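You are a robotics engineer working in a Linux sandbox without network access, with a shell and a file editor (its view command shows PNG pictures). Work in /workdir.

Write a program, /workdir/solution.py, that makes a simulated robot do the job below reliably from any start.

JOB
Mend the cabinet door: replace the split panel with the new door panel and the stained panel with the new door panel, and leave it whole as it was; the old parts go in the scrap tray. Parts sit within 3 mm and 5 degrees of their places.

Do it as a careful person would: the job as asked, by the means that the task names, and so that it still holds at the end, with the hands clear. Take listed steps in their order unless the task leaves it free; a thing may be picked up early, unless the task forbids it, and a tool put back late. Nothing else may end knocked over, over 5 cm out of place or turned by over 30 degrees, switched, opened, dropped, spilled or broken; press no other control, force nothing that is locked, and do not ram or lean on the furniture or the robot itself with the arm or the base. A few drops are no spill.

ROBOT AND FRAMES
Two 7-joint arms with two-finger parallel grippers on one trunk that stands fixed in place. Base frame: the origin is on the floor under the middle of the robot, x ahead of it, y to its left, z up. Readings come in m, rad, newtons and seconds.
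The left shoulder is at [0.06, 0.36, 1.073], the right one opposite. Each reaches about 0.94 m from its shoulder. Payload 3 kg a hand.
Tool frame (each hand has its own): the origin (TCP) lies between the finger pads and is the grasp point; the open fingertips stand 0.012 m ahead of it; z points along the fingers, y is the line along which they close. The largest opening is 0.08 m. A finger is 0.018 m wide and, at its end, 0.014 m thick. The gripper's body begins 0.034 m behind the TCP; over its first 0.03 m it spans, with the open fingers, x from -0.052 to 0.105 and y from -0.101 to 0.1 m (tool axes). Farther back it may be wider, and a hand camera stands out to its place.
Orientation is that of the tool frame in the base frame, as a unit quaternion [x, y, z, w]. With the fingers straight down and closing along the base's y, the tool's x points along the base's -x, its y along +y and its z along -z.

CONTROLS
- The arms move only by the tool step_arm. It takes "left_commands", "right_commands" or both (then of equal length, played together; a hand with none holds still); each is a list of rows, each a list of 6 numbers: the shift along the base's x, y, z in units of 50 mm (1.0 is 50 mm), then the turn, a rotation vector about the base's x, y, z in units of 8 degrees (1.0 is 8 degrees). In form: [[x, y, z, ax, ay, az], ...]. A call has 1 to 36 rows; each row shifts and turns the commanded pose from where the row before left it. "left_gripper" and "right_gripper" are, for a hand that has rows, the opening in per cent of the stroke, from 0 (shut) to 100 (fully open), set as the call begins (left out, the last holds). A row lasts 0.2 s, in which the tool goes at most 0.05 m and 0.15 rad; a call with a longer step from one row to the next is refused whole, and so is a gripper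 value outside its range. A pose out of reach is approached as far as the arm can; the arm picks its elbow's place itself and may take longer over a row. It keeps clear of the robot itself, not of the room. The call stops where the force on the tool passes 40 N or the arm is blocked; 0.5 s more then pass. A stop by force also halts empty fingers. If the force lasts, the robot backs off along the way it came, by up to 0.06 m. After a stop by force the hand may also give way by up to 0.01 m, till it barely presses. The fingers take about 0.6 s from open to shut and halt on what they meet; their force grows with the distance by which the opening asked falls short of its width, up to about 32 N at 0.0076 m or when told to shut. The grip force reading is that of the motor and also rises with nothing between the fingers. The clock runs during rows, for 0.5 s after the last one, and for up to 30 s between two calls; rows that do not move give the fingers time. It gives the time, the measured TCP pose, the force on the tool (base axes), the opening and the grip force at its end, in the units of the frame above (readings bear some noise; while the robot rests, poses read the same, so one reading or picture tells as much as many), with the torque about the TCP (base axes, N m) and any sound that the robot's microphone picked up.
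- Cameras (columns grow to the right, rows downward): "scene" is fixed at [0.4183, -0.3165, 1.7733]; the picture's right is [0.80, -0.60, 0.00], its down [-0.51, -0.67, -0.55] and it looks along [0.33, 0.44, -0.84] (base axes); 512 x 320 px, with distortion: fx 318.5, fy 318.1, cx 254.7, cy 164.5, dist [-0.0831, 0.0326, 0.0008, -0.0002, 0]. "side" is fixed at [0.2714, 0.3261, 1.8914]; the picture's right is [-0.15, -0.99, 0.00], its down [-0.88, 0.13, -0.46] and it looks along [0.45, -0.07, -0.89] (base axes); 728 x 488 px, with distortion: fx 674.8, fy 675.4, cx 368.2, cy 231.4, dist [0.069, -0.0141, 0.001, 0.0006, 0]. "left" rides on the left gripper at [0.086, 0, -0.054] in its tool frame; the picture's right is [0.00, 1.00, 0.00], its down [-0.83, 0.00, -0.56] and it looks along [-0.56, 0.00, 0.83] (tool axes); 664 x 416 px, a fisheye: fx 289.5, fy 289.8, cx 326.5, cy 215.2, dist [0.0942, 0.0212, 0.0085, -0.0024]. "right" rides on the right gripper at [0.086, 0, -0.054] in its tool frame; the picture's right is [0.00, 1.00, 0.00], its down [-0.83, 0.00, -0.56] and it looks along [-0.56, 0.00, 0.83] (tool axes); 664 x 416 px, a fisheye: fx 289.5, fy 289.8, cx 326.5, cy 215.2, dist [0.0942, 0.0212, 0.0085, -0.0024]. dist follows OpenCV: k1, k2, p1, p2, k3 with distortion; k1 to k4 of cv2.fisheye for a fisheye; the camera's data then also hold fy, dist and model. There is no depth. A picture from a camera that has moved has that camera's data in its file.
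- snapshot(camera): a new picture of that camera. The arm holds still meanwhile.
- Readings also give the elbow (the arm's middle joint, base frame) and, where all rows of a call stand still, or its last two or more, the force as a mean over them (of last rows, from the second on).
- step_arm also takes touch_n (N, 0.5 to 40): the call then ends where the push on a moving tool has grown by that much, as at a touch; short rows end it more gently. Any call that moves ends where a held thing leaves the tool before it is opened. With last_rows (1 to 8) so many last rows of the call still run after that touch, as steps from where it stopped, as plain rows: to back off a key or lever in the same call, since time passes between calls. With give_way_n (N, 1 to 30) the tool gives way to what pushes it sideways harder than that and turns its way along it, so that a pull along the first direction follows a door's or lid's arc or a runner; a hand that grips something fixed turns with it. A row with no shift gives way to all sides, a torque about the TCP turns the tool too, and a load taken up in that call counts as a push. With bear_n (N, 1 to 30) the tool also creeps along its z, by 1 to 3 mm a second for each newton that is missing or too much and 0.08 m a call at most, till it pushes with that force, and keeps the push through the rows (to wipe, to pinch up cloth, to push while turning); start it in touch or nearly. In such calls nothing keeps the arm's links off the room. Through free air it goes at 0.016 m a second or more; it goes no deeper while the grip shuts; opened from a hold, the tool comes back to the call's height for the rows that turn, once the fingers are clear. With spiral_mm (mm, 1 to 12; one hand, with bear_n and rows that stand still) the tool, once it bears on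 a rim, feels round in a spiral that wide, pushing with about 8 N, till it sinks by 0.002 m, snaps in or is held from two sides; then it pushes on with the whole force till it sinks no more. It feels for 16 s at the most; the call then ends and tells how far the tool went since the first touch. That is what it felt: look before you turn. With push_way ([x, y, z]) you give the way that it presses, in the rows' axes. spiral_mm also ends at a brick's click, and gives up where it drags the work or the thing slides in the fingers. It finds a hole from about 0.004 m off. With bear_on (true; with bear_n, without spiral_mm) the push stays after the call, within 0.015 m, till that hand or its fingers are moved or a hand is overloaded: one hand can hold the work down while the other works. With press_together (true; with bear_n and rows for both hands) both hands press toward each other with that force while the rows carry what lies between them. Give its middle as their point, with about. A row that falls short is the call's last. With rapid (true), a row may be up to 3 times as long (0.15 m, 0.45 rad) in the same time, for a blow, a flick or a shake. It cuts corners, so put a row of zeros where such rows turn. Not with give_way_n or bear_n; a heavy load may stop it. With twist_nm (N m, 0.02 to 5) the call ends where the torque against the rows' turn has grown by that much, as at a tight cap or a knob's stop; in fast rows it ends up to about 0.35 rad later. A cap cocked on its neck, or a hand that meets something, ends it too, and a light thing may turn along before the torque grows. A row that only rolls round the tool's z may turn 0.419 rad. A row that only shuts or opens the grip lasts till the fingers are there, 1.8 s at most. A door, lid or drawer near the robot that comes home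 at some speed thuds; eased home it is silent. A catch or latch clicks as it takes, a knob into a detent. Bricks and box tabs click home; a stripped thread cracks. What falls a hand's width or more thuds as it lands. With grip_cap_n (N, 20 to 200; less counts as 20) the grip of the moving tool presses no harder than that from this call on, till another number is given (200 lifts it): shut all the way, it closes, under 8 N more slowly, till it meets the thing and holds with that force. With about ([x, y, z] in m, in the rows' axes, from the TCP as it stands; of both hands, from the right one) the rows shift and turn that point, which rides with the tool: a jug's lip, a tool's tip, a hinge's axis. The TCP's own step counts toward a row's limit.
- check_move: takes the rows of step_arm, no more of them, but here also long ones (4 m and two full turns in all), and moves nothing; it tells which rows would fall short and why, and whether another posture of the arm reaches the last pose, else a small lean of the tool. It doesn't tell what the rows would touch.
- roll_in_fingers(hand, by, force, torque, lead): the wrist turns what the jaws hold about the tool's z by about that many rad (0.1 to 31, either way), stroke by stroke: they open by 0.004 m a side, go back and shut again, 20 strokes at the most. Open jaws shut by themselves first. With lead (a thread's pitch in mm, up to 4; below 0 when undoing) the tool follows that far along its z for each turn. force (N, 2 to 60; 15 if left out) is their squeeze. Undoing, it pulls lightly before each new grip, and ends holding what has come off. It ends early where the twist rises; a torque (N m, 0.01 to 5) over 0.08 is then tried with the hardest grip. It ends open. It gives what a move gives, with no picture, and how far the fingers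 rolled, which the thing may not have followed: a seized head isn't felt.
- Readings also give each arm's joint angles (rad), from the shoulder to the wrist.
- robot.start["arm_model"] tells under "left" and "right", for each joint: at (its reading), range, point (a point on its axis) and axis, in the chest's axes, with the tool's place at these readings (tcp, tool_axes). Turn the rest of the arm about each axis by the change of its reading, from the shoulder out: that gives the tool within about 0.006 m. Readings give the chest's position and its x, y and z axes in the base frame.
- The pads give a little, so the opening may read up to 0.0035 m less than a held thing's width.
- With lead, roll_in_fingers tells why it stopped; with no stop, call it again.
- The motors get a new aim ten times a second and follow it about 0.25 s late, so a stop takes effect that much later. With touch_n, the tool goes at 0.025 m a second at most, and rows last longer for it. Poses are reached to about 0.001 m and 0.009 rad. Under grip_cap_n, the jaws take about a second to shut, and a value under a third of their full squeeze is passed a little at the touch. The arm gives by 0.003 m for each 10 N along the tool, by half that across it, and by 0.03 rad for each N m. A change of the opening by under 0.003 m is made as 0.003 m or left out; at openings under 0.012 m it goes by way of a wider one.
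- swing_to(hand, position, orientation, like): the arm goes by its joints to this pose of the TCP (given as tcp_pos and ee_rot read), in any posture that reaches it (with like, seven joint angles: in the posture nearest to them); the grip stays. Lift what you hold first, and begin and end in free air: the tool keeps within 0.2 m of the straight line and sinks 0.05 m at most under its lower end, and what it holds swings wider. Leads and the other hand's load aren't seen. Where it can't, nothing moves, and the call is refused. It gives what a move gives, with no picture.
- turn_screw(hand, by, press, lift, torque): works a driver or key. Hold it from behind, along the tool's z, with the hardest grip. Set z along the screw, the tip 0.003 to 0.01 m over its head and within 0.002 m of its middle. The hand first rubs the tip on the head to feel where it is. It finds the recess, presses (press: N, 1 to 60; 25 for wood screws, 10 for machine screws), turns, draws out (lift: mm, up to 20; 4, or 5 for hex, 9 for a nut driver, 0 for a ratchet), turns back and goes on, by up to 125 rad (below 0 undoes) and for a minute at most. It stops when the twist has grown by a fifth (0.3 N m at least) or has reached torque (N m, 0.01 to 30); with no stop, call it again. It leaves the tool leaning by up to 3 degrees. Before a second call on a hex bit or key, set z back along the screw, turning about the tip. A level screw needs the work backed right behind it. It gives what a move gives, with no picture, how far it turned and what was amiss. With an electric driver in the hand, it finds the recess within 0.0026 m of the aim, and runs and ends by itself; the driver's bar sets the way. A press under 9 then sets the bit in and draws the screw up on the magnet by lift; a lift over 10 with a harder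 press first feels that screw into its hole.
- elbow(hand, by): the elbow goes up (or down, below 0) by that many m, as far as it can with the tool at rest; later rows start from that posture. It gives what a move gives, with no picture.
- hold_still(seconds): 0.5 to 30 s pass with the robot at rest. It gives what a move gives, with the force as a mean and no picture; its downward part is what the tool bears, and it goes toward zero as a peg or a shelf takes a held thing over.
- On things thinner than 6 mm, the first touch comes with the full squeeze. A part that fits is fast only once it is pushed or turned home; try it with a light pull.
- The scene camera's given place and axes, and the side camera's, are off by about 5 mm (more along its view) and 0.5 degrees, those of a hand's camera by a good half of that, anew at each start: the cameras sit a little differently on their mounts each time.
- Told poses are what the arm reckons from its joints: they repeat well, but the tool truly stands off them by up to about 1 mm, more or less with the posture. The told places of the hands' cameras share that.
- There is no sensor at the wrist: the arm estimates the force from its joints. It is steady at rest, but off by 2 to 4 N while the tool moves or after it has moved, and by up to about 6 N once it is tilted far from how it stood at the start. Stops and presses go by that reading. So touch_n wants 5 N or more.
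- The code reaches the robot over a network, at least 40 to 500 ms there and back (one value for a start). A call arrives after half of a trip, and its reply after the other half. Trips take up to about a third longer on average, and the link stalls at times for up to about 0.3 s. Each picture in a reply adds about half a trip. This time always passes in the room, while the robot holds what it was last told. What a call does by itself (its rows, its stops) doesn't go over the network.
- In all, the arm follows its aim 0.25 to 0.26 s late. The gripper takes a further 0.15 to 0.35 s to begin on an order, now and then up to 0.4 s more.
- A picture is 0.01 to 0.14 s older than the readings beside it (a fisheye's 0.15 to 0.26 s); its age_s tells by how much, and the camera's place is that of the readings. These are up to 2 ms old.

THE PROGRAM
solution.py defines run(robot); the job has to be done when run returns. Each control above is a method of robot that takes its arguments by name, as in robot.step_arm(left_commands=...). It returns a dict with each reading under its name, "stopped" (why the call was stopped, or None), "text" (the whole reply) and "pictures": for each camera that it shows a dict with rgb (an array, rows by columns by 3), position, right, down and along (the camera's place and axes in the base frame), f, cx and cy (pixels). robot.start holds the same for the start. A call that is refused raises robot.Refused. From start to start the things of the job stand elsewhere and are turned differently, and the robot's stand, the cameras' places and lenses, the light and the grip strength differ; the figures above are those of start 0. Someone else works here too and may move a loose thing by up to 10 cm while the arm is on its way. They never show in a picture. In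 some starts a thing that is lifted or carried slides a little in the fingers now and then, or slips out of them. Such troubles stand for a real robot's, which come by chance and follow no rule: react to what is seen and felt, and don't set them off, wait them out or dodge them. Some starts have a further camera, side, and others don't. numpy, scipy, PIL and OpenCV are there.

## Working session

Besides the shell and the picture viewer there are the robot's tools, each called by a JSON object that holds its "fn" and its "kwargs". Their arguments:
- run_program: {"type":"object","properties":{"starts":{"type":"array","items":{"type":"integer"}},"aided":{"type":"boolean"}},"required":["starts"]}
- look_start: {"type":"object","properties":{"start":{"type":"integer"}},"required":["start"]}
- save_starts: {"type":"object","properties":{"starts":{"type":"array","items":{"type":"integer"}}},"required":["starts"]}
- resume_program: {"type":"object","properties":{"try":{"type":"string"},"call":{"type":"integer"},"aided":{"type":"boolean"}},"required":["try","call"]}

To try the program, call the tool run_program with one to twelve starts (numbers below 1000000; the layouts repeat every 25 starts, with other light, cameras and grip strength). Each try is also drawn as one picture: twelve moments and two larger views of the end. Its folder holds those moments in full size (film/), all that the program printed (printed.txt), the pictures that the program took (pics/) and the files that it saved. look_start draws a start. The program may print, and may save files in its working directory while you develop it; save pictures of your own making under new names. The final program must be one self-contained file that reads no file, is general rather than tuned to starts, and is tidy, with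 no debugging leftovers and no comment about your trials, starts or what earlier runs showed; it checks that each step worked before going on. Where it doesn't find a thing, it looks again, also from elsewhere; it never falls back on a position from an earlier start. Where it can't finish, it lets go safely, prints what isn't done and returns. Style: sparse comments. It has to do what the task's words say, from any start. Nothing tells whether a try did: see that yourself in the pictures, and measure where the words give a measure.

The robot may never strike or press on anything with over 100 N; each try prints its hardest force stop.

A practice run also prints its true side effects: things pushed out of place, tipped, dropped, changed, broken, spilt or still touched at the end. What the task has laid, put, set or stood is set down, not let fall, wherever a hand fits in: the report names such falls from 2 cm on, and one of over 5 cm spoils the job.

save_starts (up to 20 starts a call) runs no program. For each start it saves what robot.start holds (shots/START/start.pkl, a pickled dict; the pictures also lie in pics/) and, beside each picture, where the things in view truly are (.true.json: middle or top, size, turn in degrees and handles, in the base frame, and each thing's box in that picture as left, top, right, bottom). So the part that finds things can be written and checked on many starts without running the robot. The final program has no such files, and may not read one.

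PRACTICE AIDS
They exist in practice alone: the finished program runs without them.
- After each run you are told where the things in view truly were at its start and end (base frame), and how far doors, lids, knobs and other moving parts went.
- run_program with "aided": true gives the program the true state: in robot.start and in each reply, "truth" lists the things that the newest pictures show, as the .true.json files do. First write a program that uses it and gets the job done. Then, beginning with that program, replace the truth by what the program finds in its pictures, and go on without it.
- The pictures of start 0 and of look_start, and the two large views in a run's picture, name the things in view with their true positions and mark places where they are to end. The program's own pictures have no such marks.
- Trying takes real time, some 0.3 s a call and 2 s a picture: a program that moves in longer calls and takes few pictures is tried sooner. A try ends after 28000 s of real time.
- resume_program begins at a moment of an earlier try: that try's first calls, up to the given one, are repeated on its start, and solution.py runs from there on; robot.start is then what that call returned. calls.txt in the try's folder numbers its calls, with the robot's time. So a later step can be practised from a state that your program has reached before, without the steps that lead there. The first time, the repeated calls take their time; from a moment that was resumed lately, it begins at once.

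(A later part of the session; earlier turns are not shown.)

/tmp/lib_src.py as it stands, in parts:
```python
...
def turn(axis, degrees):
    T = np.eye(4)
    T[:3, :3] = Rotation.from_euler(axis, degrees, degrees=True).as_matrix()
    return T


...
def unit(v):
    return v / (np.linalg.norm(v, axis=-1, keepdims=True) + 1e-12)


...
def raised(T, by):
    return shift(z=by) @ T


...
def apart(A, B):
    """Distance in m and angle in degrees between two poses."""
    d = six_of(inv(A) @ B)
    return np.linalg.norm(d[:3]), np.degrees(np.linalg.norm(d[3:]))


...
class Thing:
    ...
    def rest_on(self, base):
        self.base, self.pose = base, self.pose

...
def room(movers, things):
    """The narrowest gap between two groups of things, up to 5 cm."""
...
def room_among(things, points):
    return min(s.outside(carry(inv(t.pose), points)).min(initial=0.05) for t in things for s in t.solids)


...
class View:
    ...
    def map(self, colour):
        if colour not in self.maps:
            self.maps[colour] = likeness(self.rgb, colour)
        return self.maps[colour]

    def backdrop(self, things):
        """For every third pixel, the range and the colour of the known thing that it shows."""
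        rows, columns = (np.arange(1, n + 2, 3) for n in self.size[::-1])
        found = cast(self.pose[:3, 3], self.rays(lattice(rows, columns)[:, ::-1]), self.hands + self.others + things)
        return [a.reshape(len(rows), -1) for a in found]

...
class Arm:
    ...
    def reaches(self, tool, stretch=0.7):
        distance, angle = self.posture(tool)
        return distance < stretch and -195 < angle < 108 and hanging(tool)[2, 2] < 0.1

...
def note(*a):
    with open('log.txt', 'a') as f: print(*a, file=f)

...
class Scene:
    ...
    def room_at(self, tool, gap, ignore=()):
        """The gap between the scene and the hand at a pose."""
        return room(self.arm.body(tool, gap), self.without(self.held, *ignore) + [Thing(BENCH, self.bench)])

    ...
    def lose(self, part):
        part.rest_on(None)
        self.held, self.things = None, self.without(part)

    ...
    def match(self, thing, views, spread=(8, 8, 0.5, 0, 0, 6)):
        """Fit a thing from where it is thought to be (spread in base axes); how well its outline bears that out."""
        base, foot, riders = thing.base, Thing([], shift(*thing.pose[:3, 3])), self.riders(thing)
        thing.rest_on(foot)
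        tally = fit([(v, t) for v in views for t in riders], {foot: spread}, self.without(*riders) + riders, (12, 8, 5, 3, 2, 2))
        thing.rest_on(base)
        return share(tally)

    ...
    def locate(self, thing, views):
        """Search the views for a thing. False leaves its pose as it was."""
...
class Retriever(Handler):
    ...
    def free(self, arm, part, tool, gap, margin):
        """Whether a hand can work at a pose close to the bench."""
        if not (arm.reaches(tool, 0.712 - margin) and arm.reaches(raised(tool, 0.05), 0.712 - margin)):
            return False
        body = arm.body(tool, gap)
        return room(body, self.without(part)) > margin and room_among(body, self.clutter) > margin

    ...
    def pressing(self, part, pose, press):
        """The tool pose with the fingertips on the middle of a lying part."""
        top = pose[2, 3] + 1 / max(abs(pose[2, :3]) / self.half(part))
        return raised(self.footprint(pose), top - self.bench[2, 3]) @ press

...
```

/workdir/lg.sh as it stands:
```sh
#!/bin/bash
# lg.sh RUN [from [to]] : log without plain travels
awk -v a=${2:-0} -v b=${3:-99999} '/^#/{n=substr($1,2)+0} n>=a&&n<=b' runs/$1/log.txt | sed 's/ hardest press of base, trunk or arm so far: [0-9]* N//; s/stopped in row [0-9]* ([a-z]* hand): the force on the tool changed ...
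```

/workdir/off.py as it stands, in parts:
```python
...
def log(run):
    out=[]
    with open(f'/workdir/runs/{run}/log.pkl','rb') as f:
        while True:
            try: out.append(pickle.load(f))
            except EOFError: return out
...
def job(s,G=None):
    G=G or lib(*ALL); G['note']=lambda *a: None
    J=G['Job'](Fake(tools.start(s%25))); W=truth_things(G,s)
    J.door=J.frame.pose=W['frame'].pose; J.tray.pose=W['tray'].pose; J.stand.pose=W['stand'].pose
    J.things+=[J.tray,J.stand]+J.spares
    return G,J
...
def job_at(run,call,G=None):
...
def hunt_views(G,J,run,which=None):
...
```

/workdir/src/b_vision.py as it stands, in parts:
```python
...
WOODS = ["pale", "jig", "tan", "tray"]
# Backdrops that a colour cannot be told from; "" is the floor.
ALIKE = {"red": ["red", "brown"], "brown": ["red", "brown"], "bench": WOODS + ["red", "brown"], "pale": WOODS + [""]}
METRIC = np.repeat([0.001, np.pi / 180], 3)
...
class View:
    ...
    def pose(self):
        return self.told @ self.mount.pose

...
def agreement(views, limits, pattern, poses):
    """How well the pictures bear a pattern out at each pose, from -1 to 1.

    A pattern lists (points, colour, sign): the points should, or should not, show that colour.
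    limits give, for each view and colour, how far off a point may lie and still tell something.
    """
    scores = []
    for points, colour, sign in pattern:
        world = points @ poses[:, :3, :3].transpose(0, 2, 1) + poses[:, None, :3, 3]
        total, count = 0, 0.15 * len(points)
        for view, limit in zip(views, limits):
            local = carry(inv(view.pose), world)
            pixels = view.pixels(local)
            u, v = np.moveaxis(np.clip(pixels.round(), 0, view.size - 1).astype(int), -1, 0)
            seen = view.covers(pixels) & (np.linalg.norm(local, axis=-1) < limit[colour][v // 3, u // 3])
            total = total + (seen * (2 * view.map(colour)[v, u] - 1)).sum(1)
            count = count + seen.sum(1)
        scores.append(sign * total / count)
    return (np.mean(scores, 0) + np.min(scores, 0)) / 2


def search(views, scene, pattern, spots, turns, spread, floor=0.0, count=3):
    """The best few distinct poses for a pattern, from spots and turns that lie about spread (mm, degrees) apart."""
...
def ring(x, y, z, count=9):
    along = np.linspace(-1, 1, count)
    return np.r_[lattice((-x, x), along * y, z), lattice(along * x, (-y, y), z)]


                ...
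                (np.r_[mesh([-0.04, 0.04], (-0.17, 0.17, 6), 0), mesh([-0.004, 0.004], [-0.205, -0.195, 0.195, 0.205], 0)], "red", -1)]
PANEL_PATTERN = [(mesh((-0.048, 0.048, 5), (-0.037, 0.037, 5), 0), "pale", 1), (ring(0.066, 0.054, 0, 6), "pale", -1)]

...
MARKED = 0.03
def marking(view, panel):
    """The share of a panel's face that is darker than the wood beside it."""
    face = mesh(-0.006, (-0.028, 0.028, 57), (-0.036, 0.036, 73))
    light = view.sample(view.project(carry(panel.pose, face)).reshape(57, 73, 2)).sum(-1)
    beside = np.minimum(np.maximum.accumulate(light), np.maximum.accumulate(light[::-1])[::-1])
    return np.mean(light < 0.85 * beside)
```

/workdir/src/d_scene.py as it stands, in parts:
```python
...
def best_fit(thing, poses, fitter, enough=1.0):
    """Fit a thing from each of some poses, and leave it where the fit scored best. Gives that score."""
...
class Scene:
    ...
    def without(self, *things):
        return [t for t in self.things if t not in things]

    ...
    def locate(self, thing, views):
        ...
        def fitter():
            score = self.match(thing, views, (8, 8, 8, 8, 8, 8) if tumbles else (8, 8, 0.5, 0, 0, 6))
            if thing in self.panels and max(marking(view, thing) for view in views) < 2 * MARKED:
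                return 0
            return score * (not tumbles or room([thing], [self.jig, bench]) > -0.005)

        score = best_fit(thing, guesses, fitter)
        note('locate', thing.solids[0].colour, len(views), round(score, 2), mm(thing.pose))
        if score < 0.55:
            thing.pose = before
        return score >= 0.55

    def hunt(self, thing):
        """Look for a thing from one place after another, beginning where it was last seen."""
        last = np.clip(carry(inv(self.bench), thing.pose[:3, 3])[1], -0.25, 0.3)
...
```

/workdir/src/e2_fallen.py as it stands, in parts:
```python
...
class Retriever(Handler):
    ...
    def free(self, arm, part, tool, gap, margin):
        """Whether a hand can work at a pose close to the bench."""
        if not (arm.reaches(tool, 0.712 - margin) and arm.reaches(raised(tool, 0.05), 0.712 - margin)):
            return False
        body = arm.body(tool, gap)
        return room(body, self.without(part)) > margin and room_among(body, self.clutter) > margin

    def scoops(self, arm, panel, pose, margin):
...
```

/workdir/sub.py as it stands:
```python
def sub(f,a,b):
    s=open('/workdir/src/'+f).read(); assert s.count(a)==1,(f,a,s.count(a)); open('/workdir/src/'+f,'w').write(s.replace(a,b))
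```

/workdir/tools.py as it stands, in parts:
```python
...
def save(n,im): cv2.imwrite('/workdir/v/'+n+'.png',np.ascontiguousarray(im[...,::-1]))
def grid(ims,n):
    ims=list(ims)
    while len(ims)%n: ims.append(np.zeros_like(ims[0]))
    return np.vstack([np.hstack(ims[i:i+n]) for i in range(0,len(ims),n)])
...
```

View /workdir/runs/059_start18/film.png

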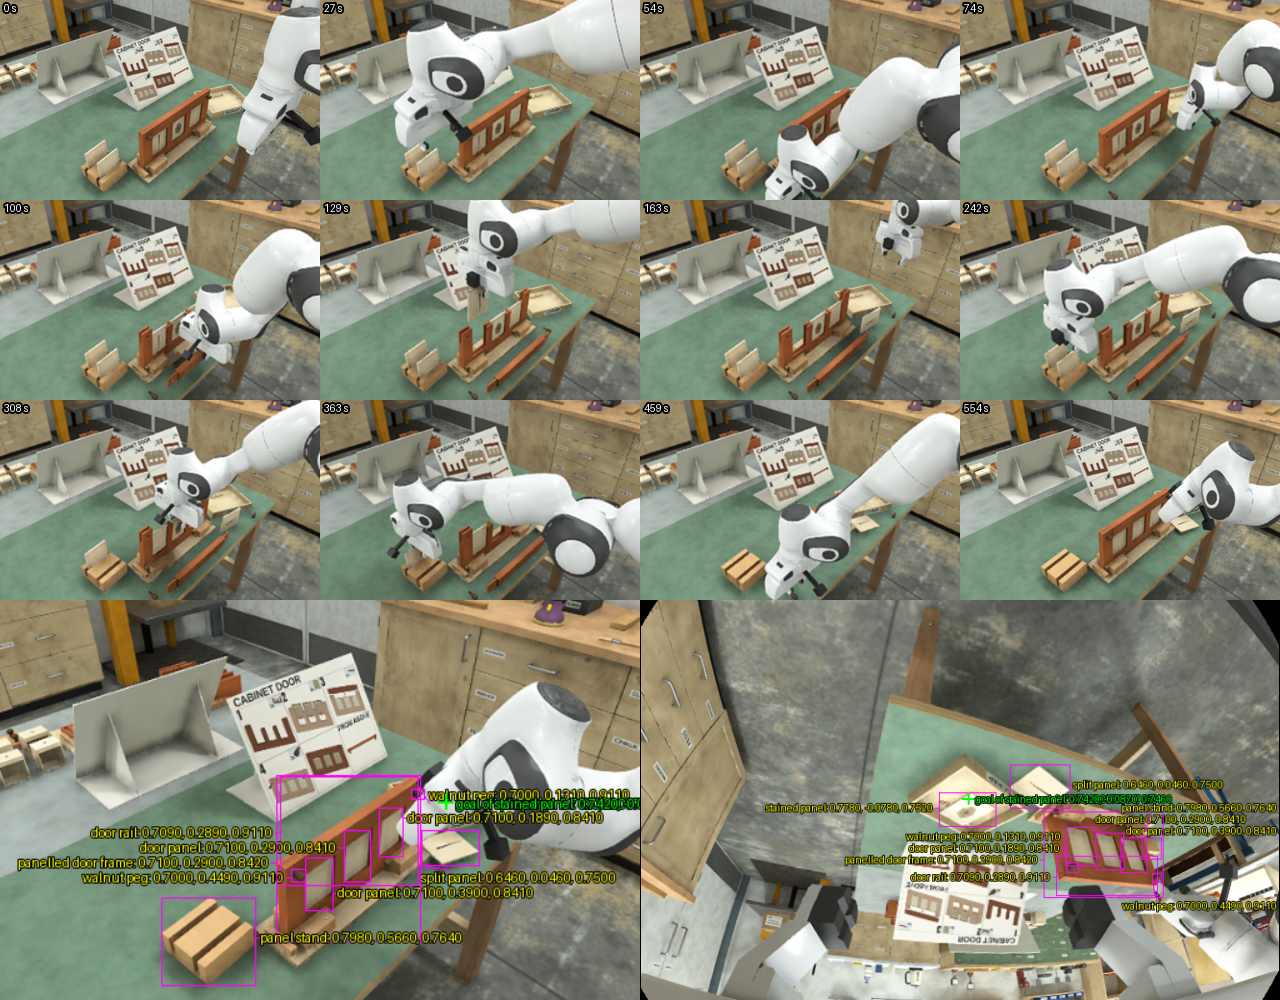

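```bash
cd /workdir && cat off.py; python3 - <<'E'
from off import *
L=log('059_start18')
print([(i+1,e['control']) for i,e in enumerate(L) if e['control']=='snapshot' and 70<i<90])
ims=[list(L[i-1]['pictures'].values())[0]['rgb'] for i in (77,79,81,83,85,87)]
save('a',grid([im[::-1,::-1].copy() for im in ims],2))
E
```

```text
"offline helpers: load the src parts, rebuild Views from logs, overlay"
import pickle, numpy as np, cv2, os
import tools
from tools import save, grid
def lib(*parts):
    g={}
    src=''.join(open('/workdir/src/'+p).read() for p in parts)
    open('/tmp/lib_src.py','w').write(src)
    exec(compile(src,'/tmp/lib_src.py','exec'),g); return g
def log(run):
    out=[]
    with open(f'/workdir/runs/{run}/log.pkl','rb') as f:
        while True:
            try: out.append(pickle.load(f))
            except EOFError: return out
class Fake:
    def __init__(s,start): s.start=start
def views(G,run,L=None,use_mounts=False):
    L=L or log(run); cell=G['Cell'](Fake(L[0])); V=[]
    for i,e in enumerate(L):
        if e['control']=='snapshot':
            cell.reply=e; arm=getattr(cell,e['args']['camera']); other=cell.right if arm is cell.left else cell.left; cell.left.update(); cell.right.update(); v=G["View"](e["pictures"][arm.name],arm.mount,arm.gap,G["hand_things"](other.pose,other.gap)); v.n=i+1; v.arm=arm.name; v.tcp=arm.pose; v.gap=arm.gap; v.where=e['where']; v.truth=e.get('truth')
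            if use_mounts: v.mount=G['Thing']([],e['mounts'][arm.name=='right'])
            V.append(v)
    return cell,V
def true_scene(G,s):
    T=tools.truth(s%25); sh,turn=G['shift'],G['turn']; Th=G['Thing']
    g=lambda n:[t for t in T if t['name']==n]
    D=sh(0.71,g('door rail')[0]['centre'][1],0.842)
    return D,T
def overlay(G,v,things,scene=(),z=2,crop=None,flip=True,gam=0.8,borders=0):
    im=np.ascontiguousarray((255*np.clip(v.picture['rgb']/255.,0,1)**gam).astype(np.uint8))
    x0,y0,x1,y1=crop or (0,0,im.shape[1],im.shape[0])
    x0,y0=max(int(x0),0),max(int(y0),0); x1,y1=int(x1),int(y1)
    im=np.pad(im,((0,600),(0,600),(0,0)))[y0:y1,x0:x1]
    im=cv2.resize(im,None,fx=z,fy=z,interpolation=cv2.INTER_CUBIC)
    cols=[(255,255,0),(0,255,255),(255,0,255),(0,0,255),(255,128,0),(0,255,0)]
    for k,t in enumerate(things):
        p,n=v.outline(t,list(scene))
        if not len(p): continue
        at=v.project(G['carry'](t.pose,p))
        for q in at: cv2.circle(im,tuple(int(round(c*16)) for c in ((q-[x0,y0]+.5)*z-.5)),16,cols[k%6],-1,cv2.LINE_AA,4)
        if borders:
            o,f=v.borders(at,n,t.solids[0].colour,borders)
            for q in (at+o[:,None]*n)[f]: cv2.circle(im,tuple(int(round(c*16)) for c in ((q-[x0,y0]+.5)*z-.5)),12,(255,0,0),-1,cv2.LINE_AA,4)
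    return np.ascontiguousarray(im[::-1,::-1]) if flip else im
def truth_things(G,s):
    T=tools.truth(s%25); sh,turn,Th=G['shift'],G['turn'],G['Thing']
    g=lambda n:[t for t in T if t['name']==n]
    D=sh(0.71,g('door rail')[0]['centre'][1],0.842)
    new=[t for t in g('door panel') if t['centre'][2]<0.82]
    c=np.mean([t['centre'] for t in new],0)
    S=sh(c[0],c[1],0.74)@turn('z',new[0]['yaw']+90)
    t=g('scrap tray inside')[0]; Y=sh(t['top'][0],t['top'][1],0.74)@turn('z',t['yaw']+90)
    W=dict(frame=Th(G['FRAME'],D),jig=Th(G['JIG'],D),rail=Th(G['RAIL'],D@G['RAIL_SEAT']),stand=Th(G['STAND'],S),tray=Th(G['TRAY'],Y))
    for i,p in enumerate(G['PANEL_SEATS']): W['p%d'%i]=Th(G['PANEL'],D@p)
    for i,p in enumerate(G['PEG_SEATS']): W['g%d'%i]=Th(G['PEG'],D@p)
    for i,p in enumerate(G['STAND_SEATS']): W['n%d'%i]=Th(G['PANEL'],S@p)
    return W
def zoom(G,v,P,things,scene=(),r=66,size=450,borders=0):
    c=np.clip(v.project(np.asarray(P,float)).round(),r,[664-r,416-r])
    im=overlay(G,v,things,scene,z=size/(2*r),crop=(c[0]-r,c[1]-r,c[0]+r,c[1]+r),borders=borders)[:size,:size]
    return np.pad(im,((0,size-im.shape[0]),(0,size-im.shape[1]),(0,0)))
ALL=('a_geom.py','b_vision.py','c_arm.py','dbg.py','d_scene.py','e_hand.py','e2_fallen.py','f_job.py')
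def job(s,G=None):
    G=G or lib(*ALL); G['note']=lambda *a: None
    J=G['Job'](Fake(tools.start(s%25))); W=truth_things(G,s)
    J.door=J.frame.pose=W['frame'].pose; J.tray.pose=W['tray'].pose; J.stand.pose=W['stand'].pose
    J.things+=[J.tray,J.stand]+J.spares
    return G,J
class Stop(Exception): pass
class Replay:
    "feeds the logged replies back, whatever is asked; stops at call `upto` or when the kind of call differs"
    class Refused(Exception): pass
    def __init__(s,run,upto=10**6):
        s.L=log(run); s.n=0; s.upto=upto; s.start=tools.start(int(run.split('start')[1])%25)
    def _next(s,c):
        if s.n>=min(len(s.L),s.upto): raise Stop(s.n)
        if s.L[s.n]['control']!=c:
            if c=='step_arm': return s.L[s.n-1]
            s.n+=1; return s._next(c)
        s.n+=1; return s.L[s.n-1]
    def step_arm(s,**a): return s._next('step_arm')
    def snapshot(s,**a): return s._next('snapshot')
    def swing_to(s,**a): return s._next('swing_to') if s.L[s.n]['control']=='swing_to' else s.L[s.n]
def replay(run,upto=10**6,hooks={},own=True,notes=None):
    "own: use the run's own solution.py. hooks: {method: f(G,J,R,orig,*args)}"
    if own:
        G={}; src=open(f'/workdir/runs/{run}/solution.py').read(); exec(compile(src,f'/workdir/runs/{run}/solution.py','exec'),G)
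    else: G=lib(*ALL)
    if '_call' in G: G['Cell'].call=G['_call']
    R=Replay(run,upto); G['note']=(lambda *a: print('#%d'%R.n,*a)) if notes else (lambda *a: None)
    J=G['Job'](R)
    for k,f in hooks.items():
        setattr(J,k,(lambda f,o: lambda *a,**kw: f(G,J,R,o,*a,**kw))(f,getattr(J,k)))
    try: J.mend()
    except (Stop,G['Trouble']) as e: print('replay ended',repr(e))
    return G,J,R
def state(run,call):
    "the program's belief right after the given call (just before the next one), as a literal"
    G,J,R=replay(run,upto=call)
    A=[J.frame,J.rail,*J.pegs,*J.panels,J.tray,J.stand,*J.spares]
    ix=lambda b: None if b is None else 'arm' if b is J.arm else [i for i,t in enumerate(A) if t is b][0]
    return dict(things=[(t.local.tolist(),ix(t.base)) for t in A],known=[t in J.things for t in A],gap=J.held_gap,door=J.door.tolist(),held=ix(J.held),
                mounts=[a.mount.pose.tolist() for a in (J.arm,J.eye)])
def job_at(run,call,G=None):
    "a Job of the present code with the belief that an earlier run had at a call"
    S=state(run,call); G=G or lib(*ALL); G['note']=lambda *a: print(*a)
    L=log(run); J=G['Job'](Fake({**L[0],**[e for e in L[:call] if e['control']!='snapshot'][-1]}))
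    A=[J.frame,J.rail,*J.pegs,*J.panels,J.tray,J.stand,*J.spares]
    get=lambda i: None if i is None else J.arm if i=='arm' else A[i]
    for t,(l,b) in zip(A,S['things']): t.local,t.base=np.array(l),get(b)
    J.door=np.array(S['door']); J.held=get(S['held']); J.things=[J.things[1]]+[t for t,k in zip(A,S['known']) if k]; J.held_gap=S['gap']
    for a,m in zip((J.arm,J.eye),S['mounts']): a.mount.pose=np.array(m)
    return G,J
def plan_map(G,J,ways=()):
    im=np.zeros((400,900,3),np.uint8); px=lambda q:(int((1.1-q[1])*550),int((1.15-q[0])*550))
    for q in np.r_[J.clutter,J.brink]: cv2.circle(im,px(q),2,(255,255,255) if q[2]>.76 else (80,80,255),-1)
    for th,col in [(t,(255,160,0)) for t in J.things]+[(t,(0,255,0)) for t in ways]:
        for so in th.solids: cv2.polylines(im,[cv2.convexHull(np.array([px(q) for q in G['carry'](th.pose,so.corners)]))],True,col,1)
    return im
def replay_exp(run,upto=10**6,own=True,notes=True):
    "replay an exp.py run; returns (G, J)"
    src=open(f'/workdir/runs/{run}/solution.py').read(); G={}
    if own: exec(compile(src,f'/workdir/runs/{run}/solution.py','exec'),G)
    else: G=lib(*ALL); exec(src[src.index('\nSTATE = '):],G)
    G['Cell'].call=G['_call']; R=Replay(run,upto); R.start={**R.start,**R.L[0]}
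    G['note']=(lambda *a: print('#%d'%R.n,*a)) if notes else (lambda *a: None)
    got=[]; body=G['body']; G['body']=lambda J:(got.append(J),body(J))
    try: G['run'](R)
    except (Stop,G['Trouble']) as e: print('replay ended',repr(e))
    return G,got[0]
def hunt_views(G,J,run,which=None):
    "the hunt's views of a run, for a Job J that holds the belief"
    L=log(run); out=[]; last=None
    for i,e in enumerate(L):
        if e['control']!='snapshot': last=e
        elif any(w.startswith('hunt') for w in e['where']):
            J.cell.reply={**J.cell.reply,**last}; J.cell.left.update(); J.cell.right.update()
            arm=getattr(J.cell,e['args']['camera']); other=J.cell.right if arm is J.cell.left else J.cell.left
            out.append(G['View'](e['pictures'][arm.name],arm.mount,arm.gap,G['hand_things'](other.pose,other.gap)))
    return out
[(77, 'snapshot'), (79, 'snapshot'), (81, 'snapshot'), (83, 'snapshot'), (85, 'snapshot'), (87, 'snapshot'), (90, 'snapshot')]
```

View /workdir/v/a.png

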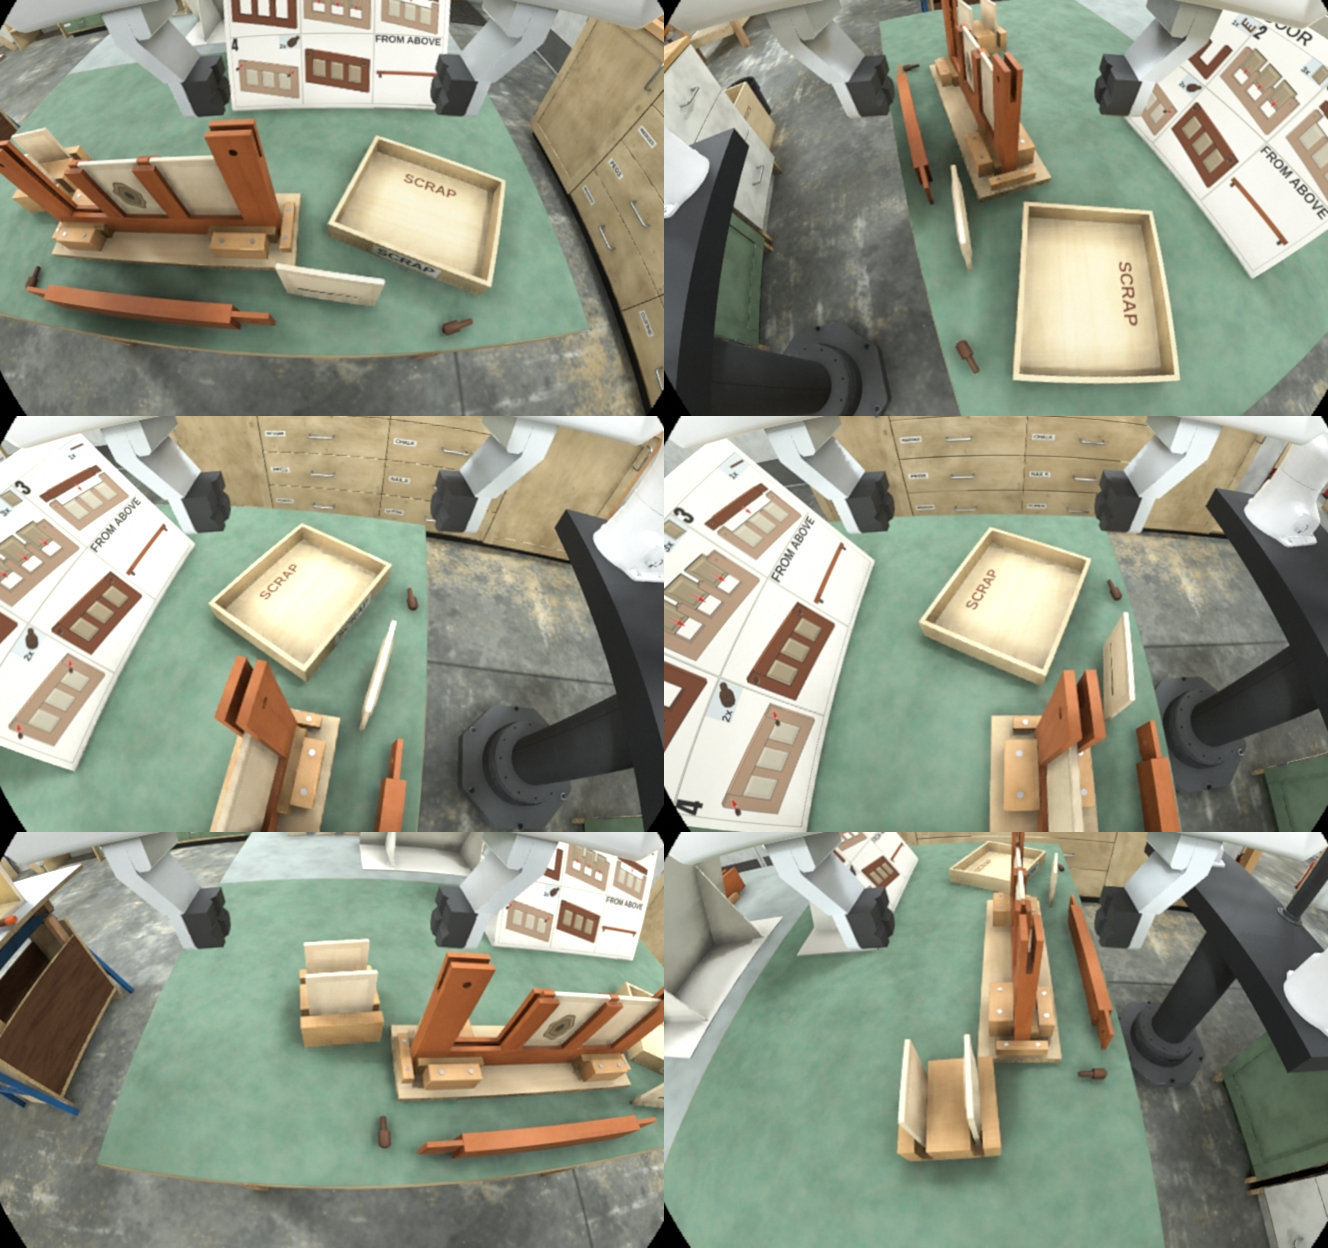

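```bash
cd /workdir && cat > /tmp/d18.py <<'E'
from off import *
import time
G,J=job_at('059_start18',76)
V=hunt_views(G,J,'059_start18')[:6]
p=J.panels[0]; print(p in J.things, len(V))
mm=G['mm']; sh,turn=G['shift'],G['turn']
s0=G['search']
def s1(*a,**k):
    r=s0(*a,**k); print('search',[mm(x) for x in r]); return r
G['search']=s1
m0=J.match
def m1(t,v,*a):
    r=m0(t,v,*a)
    if r>0.45: print('  match',round(r,2),mm(t.pose),[round(G['marking'](w,t),3) for w in v])
    return r
J.match=m1
t=time.time(); J.locate(p,V[:3]); print(time.time()-t)
p.pose=sh(.625,.05,.783)@turn('z',-10)@turn('x',90)
J.match(p,V[:3],(15,15,5,8,8,15)); J.match(p,V[:3],(8,8,8,8,8,8))
E
python3 /tmp/d18.py
```

```text
replay ended Stop(76)
False 6
search [array([ 551. , -209.1,  918.7,    5.5,  -92.9,  -55.2]), array([945.4, 180.4, 849.8,  10.6, -55.7,   3.3]), array([909.8, 179.6, 851.1,  60.1, -76.5, -80.2])]
  match 0.58 [720.2 387.3 880.7  -5.9   5.1  -5.4] [np.float64(0.198), np.float64(0.0), np.float64(0.0)]
  match 0.48 [787.9 -48.6 748.7  19.6  89.3 -18.6] [np.float64(0.028), np.float64(0.01), np.float64(0.02)]
  match 0.7 [ 748.1 -143.1  743.3   19.8   90.   -19.9] [np.float64(0.038), np.float64(0.044), np.float64(0.029)]
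locate pale 3 0.58 [720.2 387.3 880.7  -5.9   5.1  -5.4]
10.871633529663086
  match 0.92 [619.8  45.3 780.6  89.6  -7.1  -7.1] [np.float64(0.018), np.float64(0.0), np.float64(0.0)]
  match 0.92 [619.8  45.3 780.6  89.6  -7.1  -7.1] [np.float64(0.018), np.float64(0.0), np.float64(0.0)]
```

```bash
cd /workdir && cat > /tmp/d10.py <<'E'
from off import *
G,J=job_at('059_start10',238)
mm=G['mm']; sh,turn,raised,room=G['shift'],G['turn'],G['raised'],G['room']
p=J.panels[0]; print(mm(p.pose), J.door[:3,3])
J.clutter=J.brink=np.zeros((0,3))
press=turn('z',60)@sh(0,0,.0105)@G['DOWN']
for press in G['PRESSES'][:18]:
    T=J.pressing(p,p.pose,press)
    if J.free(J.arm,p,T,0.04,0.004):
        print(mm(G['inv'](G['DOWN'])@press),[round(1000*J.room_at(raised(T,z),0.04,[p])) for z in np.arange(0,.3,.02)])
E
python3 /tmp/d10.py; grep -h '^locate \(pale\|red\)' runs/05[6-9]*/log.txt runs/04*/log.txt | awk '{print $2, $4}' | sort | uniq -c | awk '{printf "%s:%s(%s) ", $2,$3,$1}'
```

```text
Stopped because the arm did not get where it was sent. Not done: fit the first new panel, scrap the stained panel, fit the second new panel, put the rail back, put the first peg back, put the second peg back, check the door, scrap the split panel.
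[ 636.5  187.6 1012.    -0.1    0.2  -20.1] [0.71009354 0.24032951 0.84134726]
[ -0.    0.  -10.5   0.    0.    0. ] [50, 50, 50, 50, 50, 50, 50, 50, 50, 50, 50, 50, 50, 50, 50]
[ -0.    0.  -10.5  -0.    0.  -20. ] [50, 50, 50, 50, 50, 50, 50, 50, 50, 50, 50, 50, 50, 50, 50]
[ -0.    0.  -10.5  -0.    0.  -40. ] [50, 50, 50, 50, 50, 50, 50, 50, 50, 50, 50, 50, 50, 50, 50]
[ -0.    0.  -10.5  -0.    0.  -60. ] [50, 50, 50, 50, 50, 50, 50, 50, 50, 50, 50, 50, 50, 50, 50]
[ -0.    0.  -10.5  -0.    0.  -80. ] [50, 50, 50, 50, 50, 50, 50, 50, 50, 50, 50, 50, 50, 50, 50]
[  -0.     0.   -10.5   -0.    -0.  -100. ] [50, 50, 50, 50, 50, 50, 50, 50, 50, 50, 50, 50, 50, 50, 50]
[  -0.     0.   -10.5   -0.    -0.  -180. ] [50, 50, 50, 50, 50, 50, 50, 50, 50, 50, 50, 50, 50, 50, 50]
[ -0.    0.  -10.5   0.    0.  160. ] [50, 50, 50, 50, 50, 50, 50, 50, 50, 50, 50, 50, 50, 50, 50]
[ -0.    0.  -10.5   0.    0.  140. ] [50, 50, 50, 50, 50, 50, 50, 50, 50, 50, 50, 50, 50, 50, 50]
[ -0.    0.  -10.5   0.    0.  120. ] [50, 50, 50, 50, 50, 50, 50, 50, 50, 50, 50, 50, 50, 50, 50]
[ -0.    0.  -10.5   0.    0.  100. ] [50, 50, 50, 50, 50, 50, 50, 50, 50, 50, 50, 50, 50, 50, 50]
[ -0.    0.  -10.5   0.    0.   80. ] [50, 50, 50, 50, 50, 50, 50, 50, 50, 50, 50, 50, 50, 50, 50]
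[ -0.    0.  -10.5   0.    0.   60. ] [50, 50, 50, 50, 50, 50, 50, 50, 50, 50, 50, 50, 50, 50, 50]
[ -0.    0.  -10.5   0.    0.   40. ] [50, 50, 50, 50, 50, 50, 50, 50, 50, 50, 50, 50, 50, 50, 50]
[ -0.    0.  -10.5   0.    0.   20. ] [50, 50, 50, 50, 50, 50, 50, 50, 50, 50, 50, 50, 50, 50, 50]
pale:0.41(1) pale:0.42(1) pale:0.46(1) pale:0.55(2) pale:0.56(1) pale:0.68(1) pale:0.8(1) pale:0.82(1) pale:0.84(3) pale:0.85(5) pale:0.86(7) pale:0.87(9) pale:0.88(3) pale:0.89(6) pale:0.9(5) pale:0.91(6) pale:0.92(3) pale:0.94(7) pale:0.95(2) pale:0.97(3) red:0.03(1) red:0.05(1) red:0.13(1) red:0.15(1) red:0.16(1) red:0.21(1) red:0.26(1) red:0.31(1) red:0.32(2) red:0.38(1) red:0.87(1) red:0.89(1) red:0.9(4) red:0.91(5) red:0.92(2) red:0.93(1) 
```

```bash
cd /workdir && cat > /tmp/d10.py <<'E'
from off import *
G,J=job(10)
mm=G['mm']; sh,turn,raised,room=G['shift'],G['turn'],G['raised'],G['room']
p=J.panels[0]; p.rest_on(None); p.pose=sh(.617,.321,.746)@turn('z',-92.9)@turn('y',90)
for press in G['PRESSES'][:18]:
    T=J.pressing(p,p.pose,press)
    if J.free(J.arm,p,T,0.04,0.004):
        print(mm(G['inv'](G['DOWN'])@press),[round(1000*J.room_at(raised(T,z),0.04,[p])) for z in np.arange(0,.3,.02)])
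E
python3 /tmp/d10.py; ./lg.sh 059_start10 216 238 | head -40
```

```text
[ -0.    0.  -10.5  -0.    0.  -60. ] [5, 5, -4, -6, -6, -6, -2, 5, 25, 42, 48, 50, 50, 50, 50]
[ -0.    0.  -10.5  -0.    0.  -80. ] [12, 19, 16, 17, 17, 17, 17, 20, 32, 45, 50, 50, 50, 50, 50]
[  -0.     0.   -10.5   -0.    -0.  -100. ] [12, 24, 24, 24, 26, 26, 26, 26, 35, 45, 50, 50, 50, 50, 50]
[  -0.     0.   -10.5   -0.    -0.  -120. ] [11, 11, 11, 11, 11, 11, 11, 11, 25, 45, 50, 50, 50, 50, 50]
[ -0.    0.  -10.5   0.    0.   80. ] [12, 8, 3, -10, -10, -13, -4, 16, 36, 45, 50, 50, 50, 50, 50]
locate pale 3 0.91 [629.6 349.3 763.6 -82.6 43.2 44.9]
locate drag left 4 4 [ -0. 0. -10.5 0. 0. 80. ] [629.6 349.3 739.3 0. 0. 91.2] [599.6 349.3 739.3 0. 0. 91.2]
#220 564s move<travel<drag l [0.6299, 0.3497, 0.7956] F [-1.4, -0.3, 3.4] g 0.0397
#221 565s move<drag<retrieve l [0.6309, 0.3492, 0.7927] F [-1.5, 1.2, 4.3] g 0.0397 TOUCH
#222 568s move<drag<retrieve l [0.5989, 0.3486, 0.7796] F [-0.2, 0.2, 1.1] g 0.0397
#223 570s move<travel<drag l [0.5986, 0.3494, 0.8289] F [-1.5, -0.7, 2.0] g 0.0397
locate drag left 8 8 [ -0. 0. -10.5 -0. 0. -80. ] [623. 348.9 739.3 -0. -0. -90.6] [ 583. 348.9 739.3 -0. -0. -165.6]
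#227 586s move<travel<drag l [0.6218, 0.3491, 0.7772] F [0.0, 0.5, 2.1] g 0.0397
#228 588s move<drag<retrieve l [0.6219, 0.3493, 0.7703] F [0.3, 0.0, 1.6] g 0.0397 TOUCH
#229 593s move<drag<retrieve l [0.5831, 0.3487, 0.7673] F [-2.1, 1.6, 10.2] g 0.0394
#230 595s move<travel<drag l [0.5829, 0.3485, 0.8144] F [-1.0, 0.0, 1.4] g 0.0397
#231 596s move<travel<drag l [0.5834, 0.3489, 0.8172] F [-1.5, -0.6, 0.1] g 0.0397
locate pale 3 0.94 [617.5 321.4 747.5 -70.9 64.4 61. ]
locate drag left 3 3 [ -0. 0. -10.5 -0. 0. -60. ] [617.5 321.4 739.3 -0. -0. -92.9] [597.5 321.4 739.3 -0. -0. -92.9]
MISS scrap the hand has no clear way down
locate drag left 3 3 [ -0. 0. -10.5 -0. 0. -60. ] [617.5 321.4 739.3 -0. -0. -92.9] [597.5 321.4 739.3 -0. -0. -92.9]
MISS scrap the hand has no clear way down
locate drag left 3 3 [ -0. 0. -10.5 -0. 0. -60. ] [617.5 321.4 739.3 -0. -0. -92.9] [597.5 321.4 739.3 -0. -0. -92.9]
MISS scrap the hand has no clear way down
locate drag left 3 3 [ -0. 0. -10.5 -0. 0. -60. ] [617.5 321.4 739.3 -0. -0. -92.9] [597.5 321.4 739.3 -0. -0. -92.9]
MISS scrap the hand has no clear way down
locate drag left 3 3 [ -0. 0. -10.5 -0. 0. -60. ] [617.5 321.4 739.3 -0. -0. -92.9] [597.5 321.4 739.3 -0. -0. -92.9]
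MISS scrap the hand has no clear way down
locate drag left 3 3 [ -0. 0. -10.5 -0. 0. -60. ] [617.5 321.4 739.3 -0. -0. -92.9] [597.5 321.4 739.3 -0. -0. -92.9]
MISS scrap the hand has no clear way down
locate drag left 3 3 [ -0. 0. -10.5 -0. 0. -60. ] [617.5 321.4 739.3 -0. -0. -92.9] [597.5 321.4 739.3 -0. -0. -92.9]
MISS scrap the hand has no clear way down
locate drag left 3 3 [ -0. 0. -10.5 -0. 0. -60. ] [617.5 321.4 739.3 -0. -0. -92.9] [597.5 321.4 739.3 -0. -0. -92.9]
MISS scrap the hand has no clear way down
MISS waits the hand has no clear way down
```

```bash
cd /workdir && grep -l '^locate pale.* 0.\(56\|68\) ' runs/*/log.txt | while read f; do echo $f; grep -A3 '^locate pale.* 0.\(56\|68\) ' $f | cut -c1-130; done; cp -r src bak/v4d_ 2>/dev/null; ls bak; python3 - <<'E'
from sub import sub
sub('d_scene.py', '''            if thing in self.panels and max(marking(view, thing) for view in views) < 2 * MARKED:
                return 0
            return score * (not tumbles or room([thing], [self.jig, bench]) > -0.005)

        score = best_fit(thing, guesses, fitter)
        note('locate', thing.solids[0].colour, len(views), round(score, 2), mm(thing.pose))
        if score < 0.55:
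            thing.pose = before
        return score >= 0.55
''', '''            if thing in self.panels and max(marking(view, thing) for view in views) < 2 * MARKED:
                score *= 0.82
            mistaken = any(apart(t.pose, thing.pose)[0] < 0.01 for t in others if t.solids is thing.solids)
            return 0 if mistaken or tumbles and room([thing], [self.jig, bench]) < -0.005 else score

        score = best_fit(thing, guesses, fitter)
        note('locate', thing.solids[0].colour, len(views), round(score, 2), mm(thing.pose))
        found = score > (0.66 if tumbles else 0.55)
        if not found:
            thing.pose = before
        return found
''')
sub('b_vision.py', '''    scores = []
    for points, colour, sign in pattern:
        world''', '''    scores = []
    normals = poses[:, :3, :3] @ np.linalg.svd(np.concatenate([points for points, _, _ in pattern]))[2][-1]
    for points, colour, sign in pattern:
        world''')
sub('b_vision.py', '''            total = total + (seen *''', '''            if sign < 0:  # Seen edge on, a thing covers its own surroundings.
                seen &= abs(np.sum(normals * unit(poses[:, :3, 3] - view.pose[:3, 3]), 1, keepdims=True)) > 0.25
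            total = total + (seen *''')
sub('e2_fallen.py', '''        if not (arm.reaches(tool, 0.712 - margin) and arm.reaches(raised(tool, 0.05), 0.712 - margin)):
            return False
        body = arm.body(tool, gap)
        return room(body, self.without(part)) > margin and room_among(body, self.clutter) > margin
''', '''        bodies = (arm.body(raised(tool, z), gap) for z in (0, 0.05, 0.1))
        return (arm.reaches(tool, 0.712 - margin) and arm.reaches(raised(tool, 0.05), 0.712 - margin)
                and all(room(body, self.without(part)) > margin and room_among(body, self.clutter) > margin for body in bodies))
''')
E
python3 /tmp/d18.py
```

```text
runs/046_start1/log.txt
locate pale 3 0.68 [ 732.7 -155.7  744.3   13.3   89.2  -13.7]
runs/047_start37/log.txt
locate pale 3 0.56 [643.2 381.7 753.3  -3.7 128.7  -2.4]
choose False [643.2 381.7 753.3  -2.  -51.3   3.1] slope 39.0
TROUBLE a part lies where the fingers cannot take it [1.133, 0.476, -1.243, 1.89, 0.503, 1.138, -1.693]
e_job_v2.py
v1
v2
v3
v3b
v4a
v4b
v4c
v4d
v4d_
replay ended Stop(76)
False 6
search [array([ 707.9, -273.6,  844.5,   34.3,  -13. ,   56.9]), array([ 722.5, -290.8,  840.9,   26.9,    9.8,   51. ]), array([ 694.9, -264.6,  863.5,    6.1,   30.8,  -36. ])]
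  match 0.58 [720.2 387.3 880.7  -5.9   5.1  -5.4] [np.float64(0.198), np.float64(0.0), np.float64(0.0)]
  match 0.48 [787.9 -48.6 748.7  19.6  89.3 -18.6] [np.float64(0.028), np.float64(0.01), np.float64(0.02)]
  match 0.7 [ 748.1 -143.1  743.3   19.8   90.   -19.9] [np.float64(0.038), np.float64(0.044), np.float64(0.029)]
locate pale 3 0.58 [720.2 387.3 880.7  -5.9   5.1  -5.4]
10.841343879699707
  match 0.92 [619.8  45.3 780.6  89.6  -7.1  -7.1] [np.float64(0.018), np.float64(0.0), np.float64(0.0)]
  match 0.92 [619.8  45.3 780.6  89.6  -7.1  -7.1] [np.float64(0.018), np.float64(0.0), np.float64(0.0)]
```

```bash
cd /workdir && rm -rf bak/v4d_ && cat >> /tmp/d18.py <<'E'
from scipy.ndimage import minimum_filter
T=p.pose@turn('y',-90)
others=J.without(p)+[G['Thing'](G['BENCH'],J.bench)]
pat=G['PANEL_PATTERN']
lim=[]
for r,c in (v.backdrop(others) for v in V[:3]):
    lim.append({k:minimum_filter(np.where(np.isin(c,G['ALIKE'][k]),0,r+.008),3) for _,k,_ in pat})
for P in (T,sh(.007)@T,sh(.007,.007,.007)@T,T@turn('x',9),T@turn('y',9)):
    print([np.round(G['agreement'](V[:3],lim,[q],P[None]),2) for q in pat],[np.round(G['agreement']([v],[l],pat[:1],P[None]),2) for v,l in zip(V,lim)])
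save('a',grid([np.dstack([(v.map('pale')*255).astype(np.uint8)]*3)[::-1,::-1].copy() for v in V[:2]],2))
E
python3 /tmp/d18.py | tail -5
```

```text
[array([0.61]), array([0.77])] [array([0.86]), array([0.86]), array([-0.04])]
[array([0.35]), array([0.75])] [array([0.54]), array([0.25]), array([0.19])]
[array([0.55]), array([0.51])] [array([0.53]), array([0.54]), array([0.44])]
[array([0.69]), array([0.])] [array([0.87]), array([0.63]), array([0.4])]
[array([0.43]), array([0.54])] [array([0.69]), array([0.48]), array([0.02])]
```

View /workdir/v/a.png

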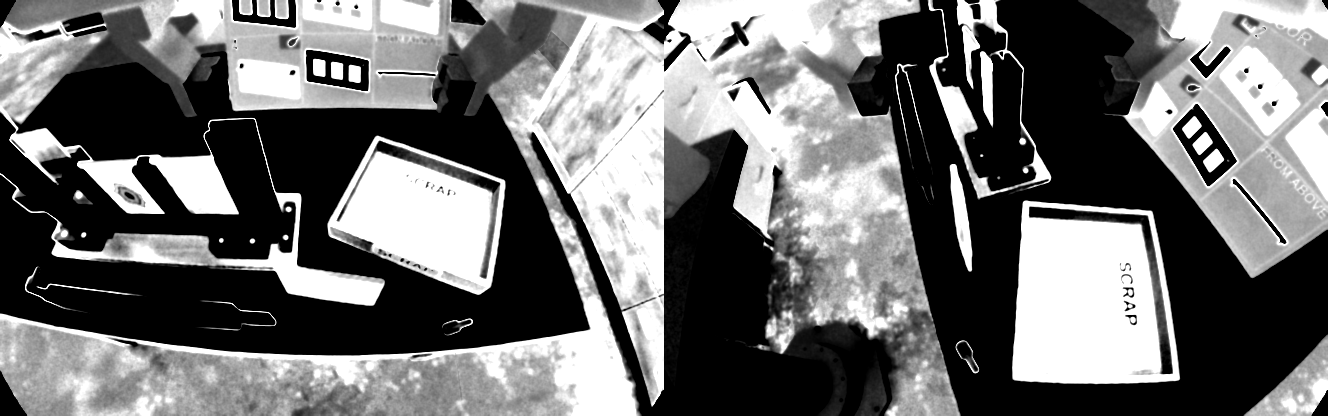

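```bash
cd /workdir && cat > /tmp/hunts.py <<'E'
from off import *
import sys,glob,re,time,io,contextlib
for run in sorted(os.path.basename(d) for pat in sys.argv[1:] for d in glob.glob('runs/'+pat)):
    txt=open(f'runs/{run}/log.txt').read()
    m=re.search(r'#(\d+)[^\n]*\nDROP',txt)
    if not m: continue
    old=re.search(r'locate pale[^\n]*',txt[m.end():])
    n=int(m.group(1))
    with contextlib.redirect_stdout(io.StringIO()):
        G,J=job_at(run,n-3)
    p=J.held or J.panels[0]; J.lose(p)
    V=hunt_views(G,J,run)[:3]
    G['note']=lambda *a: print(run,*a,end=' ')
    t=time.time(); J.locate(p,V); print('%.0fs'%(time.time()-t),'| was',old and re.sub(' +',' ',old.group(0)[12:]))
E
python3 - <<'E'
from sub import sub
sub('b_vision.py','''(ring(0.066, 0.054, 0, 6), "pale", -1)]''','''(ring(0.066, 0.054, 0, 6), "bench", 1)]''')
sub('b_vision.py','''            if sign < 0:  # Seen''','''            if points is not pattern[0][0]:  # Seen''')
sub('b_vision.py','''"bench": WOODS + ["red", "brown"],''','''"bench": WOODS + ["red", "brown", ""],''')
E
(python3 /tmp/hunts.py '058_*' > /tmp/h1.txt 2>&1 &  python3 /tmp/hunts.py '059_*' > /tmp/h2.txt 2>&1; wait); cat /tmp/h1.txt /tmp/h2.txt | sed 's/  */ /g'
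```

```text
058_start10 locate pale 3 0.9 [630.7 398. 763.6 80.2 44.4 -46.8] 7s | was 3 0.9 [630.7 398. 763.6 -82.4 47. 44.5]
058_start12 locate pale 3 0.94 [630.3 436.6 764.2 80.2 43. -46.6] 5s | was 3 0.94 [630.3 436.6 764.2 80.1 43. -46.7]
058_start13 locate pale 3 0.84 [636.2 205.5 764.4 -77. 51.6 33.3] 9s | was 3 0.85 [636.2 205.4 764.7 86.9 33.9 -52.6]
058_start14 locate pale 3 0.92 [628.8 210.5 784. 68.7 71.6 -66.7] 6s | was 3 0.94 [628.9 210.6 784.1 -69.6 67.3 72.1]
058_start15 locate pale 3 0.97 [814.2 33.8 769. -50.9 97.3 17.4] 4s | was 3 0.97 [814.2 33.8 769. -50.9 97.3 17.4]
058_start8 locate pale 3 0.91 [605. 95.5 777.8 16.9 116.2 -9.7] 6s | was 3 0.91 [605. 95.5 777.9 16.8 116.3 -9.8]
059_start10 locate pale 3 0.89 [629.9 349.6 763.4 80.2 44.5 -45. ] 7s | was 3 0.86 [629.7 349.6 763.5 -83. 46.2 45.8]
059_start13 locate pale 3 0.88 [638.7 151.2 770.9 0. 54.9 -0.3] 8s | was 3 0.9 [ 638.8 151.2 770.9 -160. 0.2 82.3]
059_start14 locate pale 3 0.47 [ 661.2 -105.2 752. 3.8 90.6 -10.6] 9s | was 3 0.42 [707.5 -97.7 755.8 -62.6 74.8 62.3]
059_start16 locate pale 3 0.91 [ 639.8 309.8 753.9 138.9 1.5 -112.3] 6s | was 3 0.92 [ 639.8 309.8 754.3 138. 1.7 -113.6]
059_start17 locate pale 3 0.84 [614.9 120.7 765.4 94.6 18.7 -67.7] 8s | was 3 0.85 [614.8 120.6 765.4 94.6 18.7 -67.7]
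059_start18 locate pale 3 0.58 [720.2 387.3 880.7 -5.9 5.1 -5.4] 9s | was 3 0.46 [716.5 388.3 886.1 5.8 4.1 -9.6]
```

```bash
cd /workdir && python3 /tmp/d18.py | sed 's/  */ /g; s/np.float64//g; s/array//g' | cut -c1-200; sed -i 's/V\[:3\]/V[:4]/g' /tmp/d18.py;  python3 /tmp/d18.py | sed 's/  */ /g; s/np.float64//g; s/array//g' | cut -c1-200 | head -9
```

```text
replay ended Stop(76)
False 6
search [([ 713.9, -292.8, 841.4, 26.9, 10.5, 54.5]), ([ 651.5, -250.8, 863.4, 32. , -4.5, 53.5]), ([ 693.5, -277.2, 856.6, 27.1, 14.1, 49. ])]
 match 0.58 [720.2 387.3 880.7 -5.9 5.1 -5.4] [(0.198), (0.0), (0.0)]
 match 0.48 [787.9 -48.6 748.7 19.6 89.3 -18.6] [(0.028), (0.01), (0.02)]
 match 0.7 [ 748.1 -143.1 743.3 19.8 90. -19.9] [(0.038), (0.044), (0.029)]
locate pale 3 0.58 [720.2 387.3 880.7 -5.9 5.1 -5.4]
9.52631402015686
 match 0.92 [619.8 45.3 780.6 89.6 -7.1 -7.1] [(0.018), (0.0), (0.0)]
 match 0.92 [619.8 45.3 780.6 89.6 -7.1 -7.1] [(0.018), (0.0), (0.0)]
[([0.61]), ([-0.04])] [([0.86]), ([0.86]), ([-0.04])]
[([0.35]), ([0.55])] [([0.54]), ([0.25]), ([0.19])]
[([0.55]), ([0.38])] [([0.53]), ([0.54]), ([0.44])]
[([0.69]), ([0.43])] [([0.87]), ([0.63]), ([0.4])]
[([0.43]), ([0.52])] [([0.69]), ([0.48]), ([0.02])]
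replay ended Stop(76)
False 6
search [([ 710.1, -266.5, 846.6, 24.4, 16. , -25.2]), ([ 713.9, -257.8, 854.9, 33.6, -5.6, 47.3]), ([ 708.3, -285.6, 832.7, 34.6, -2.9, 50.9])]
 match 0.58 [720.2 387.3 880.7 -5.9 5.1 -5.4] [(0.198), (0.0), (0.0), (0.0)]
 match 0.55 [ 762.7 -135.4 745.9 -49.4 80.3 52.2] [(0.088), (0.094), (0.069), (0.074)]
locate pale 4 0.58 [720.2 387.3 880.7 -5.9 5.1 -5.4]
11.608902931213379
 match 0.92 [619.7 45.2 781.1 89.6 -7.2 -7.2] [(0.018), (0.0), (0.0), (0.0)]
 match 0.92 [619.7 45.2 781.1 89.6 -7.2 -7.2] [(0.018), (0.0), (0.0), (0.0)]
```

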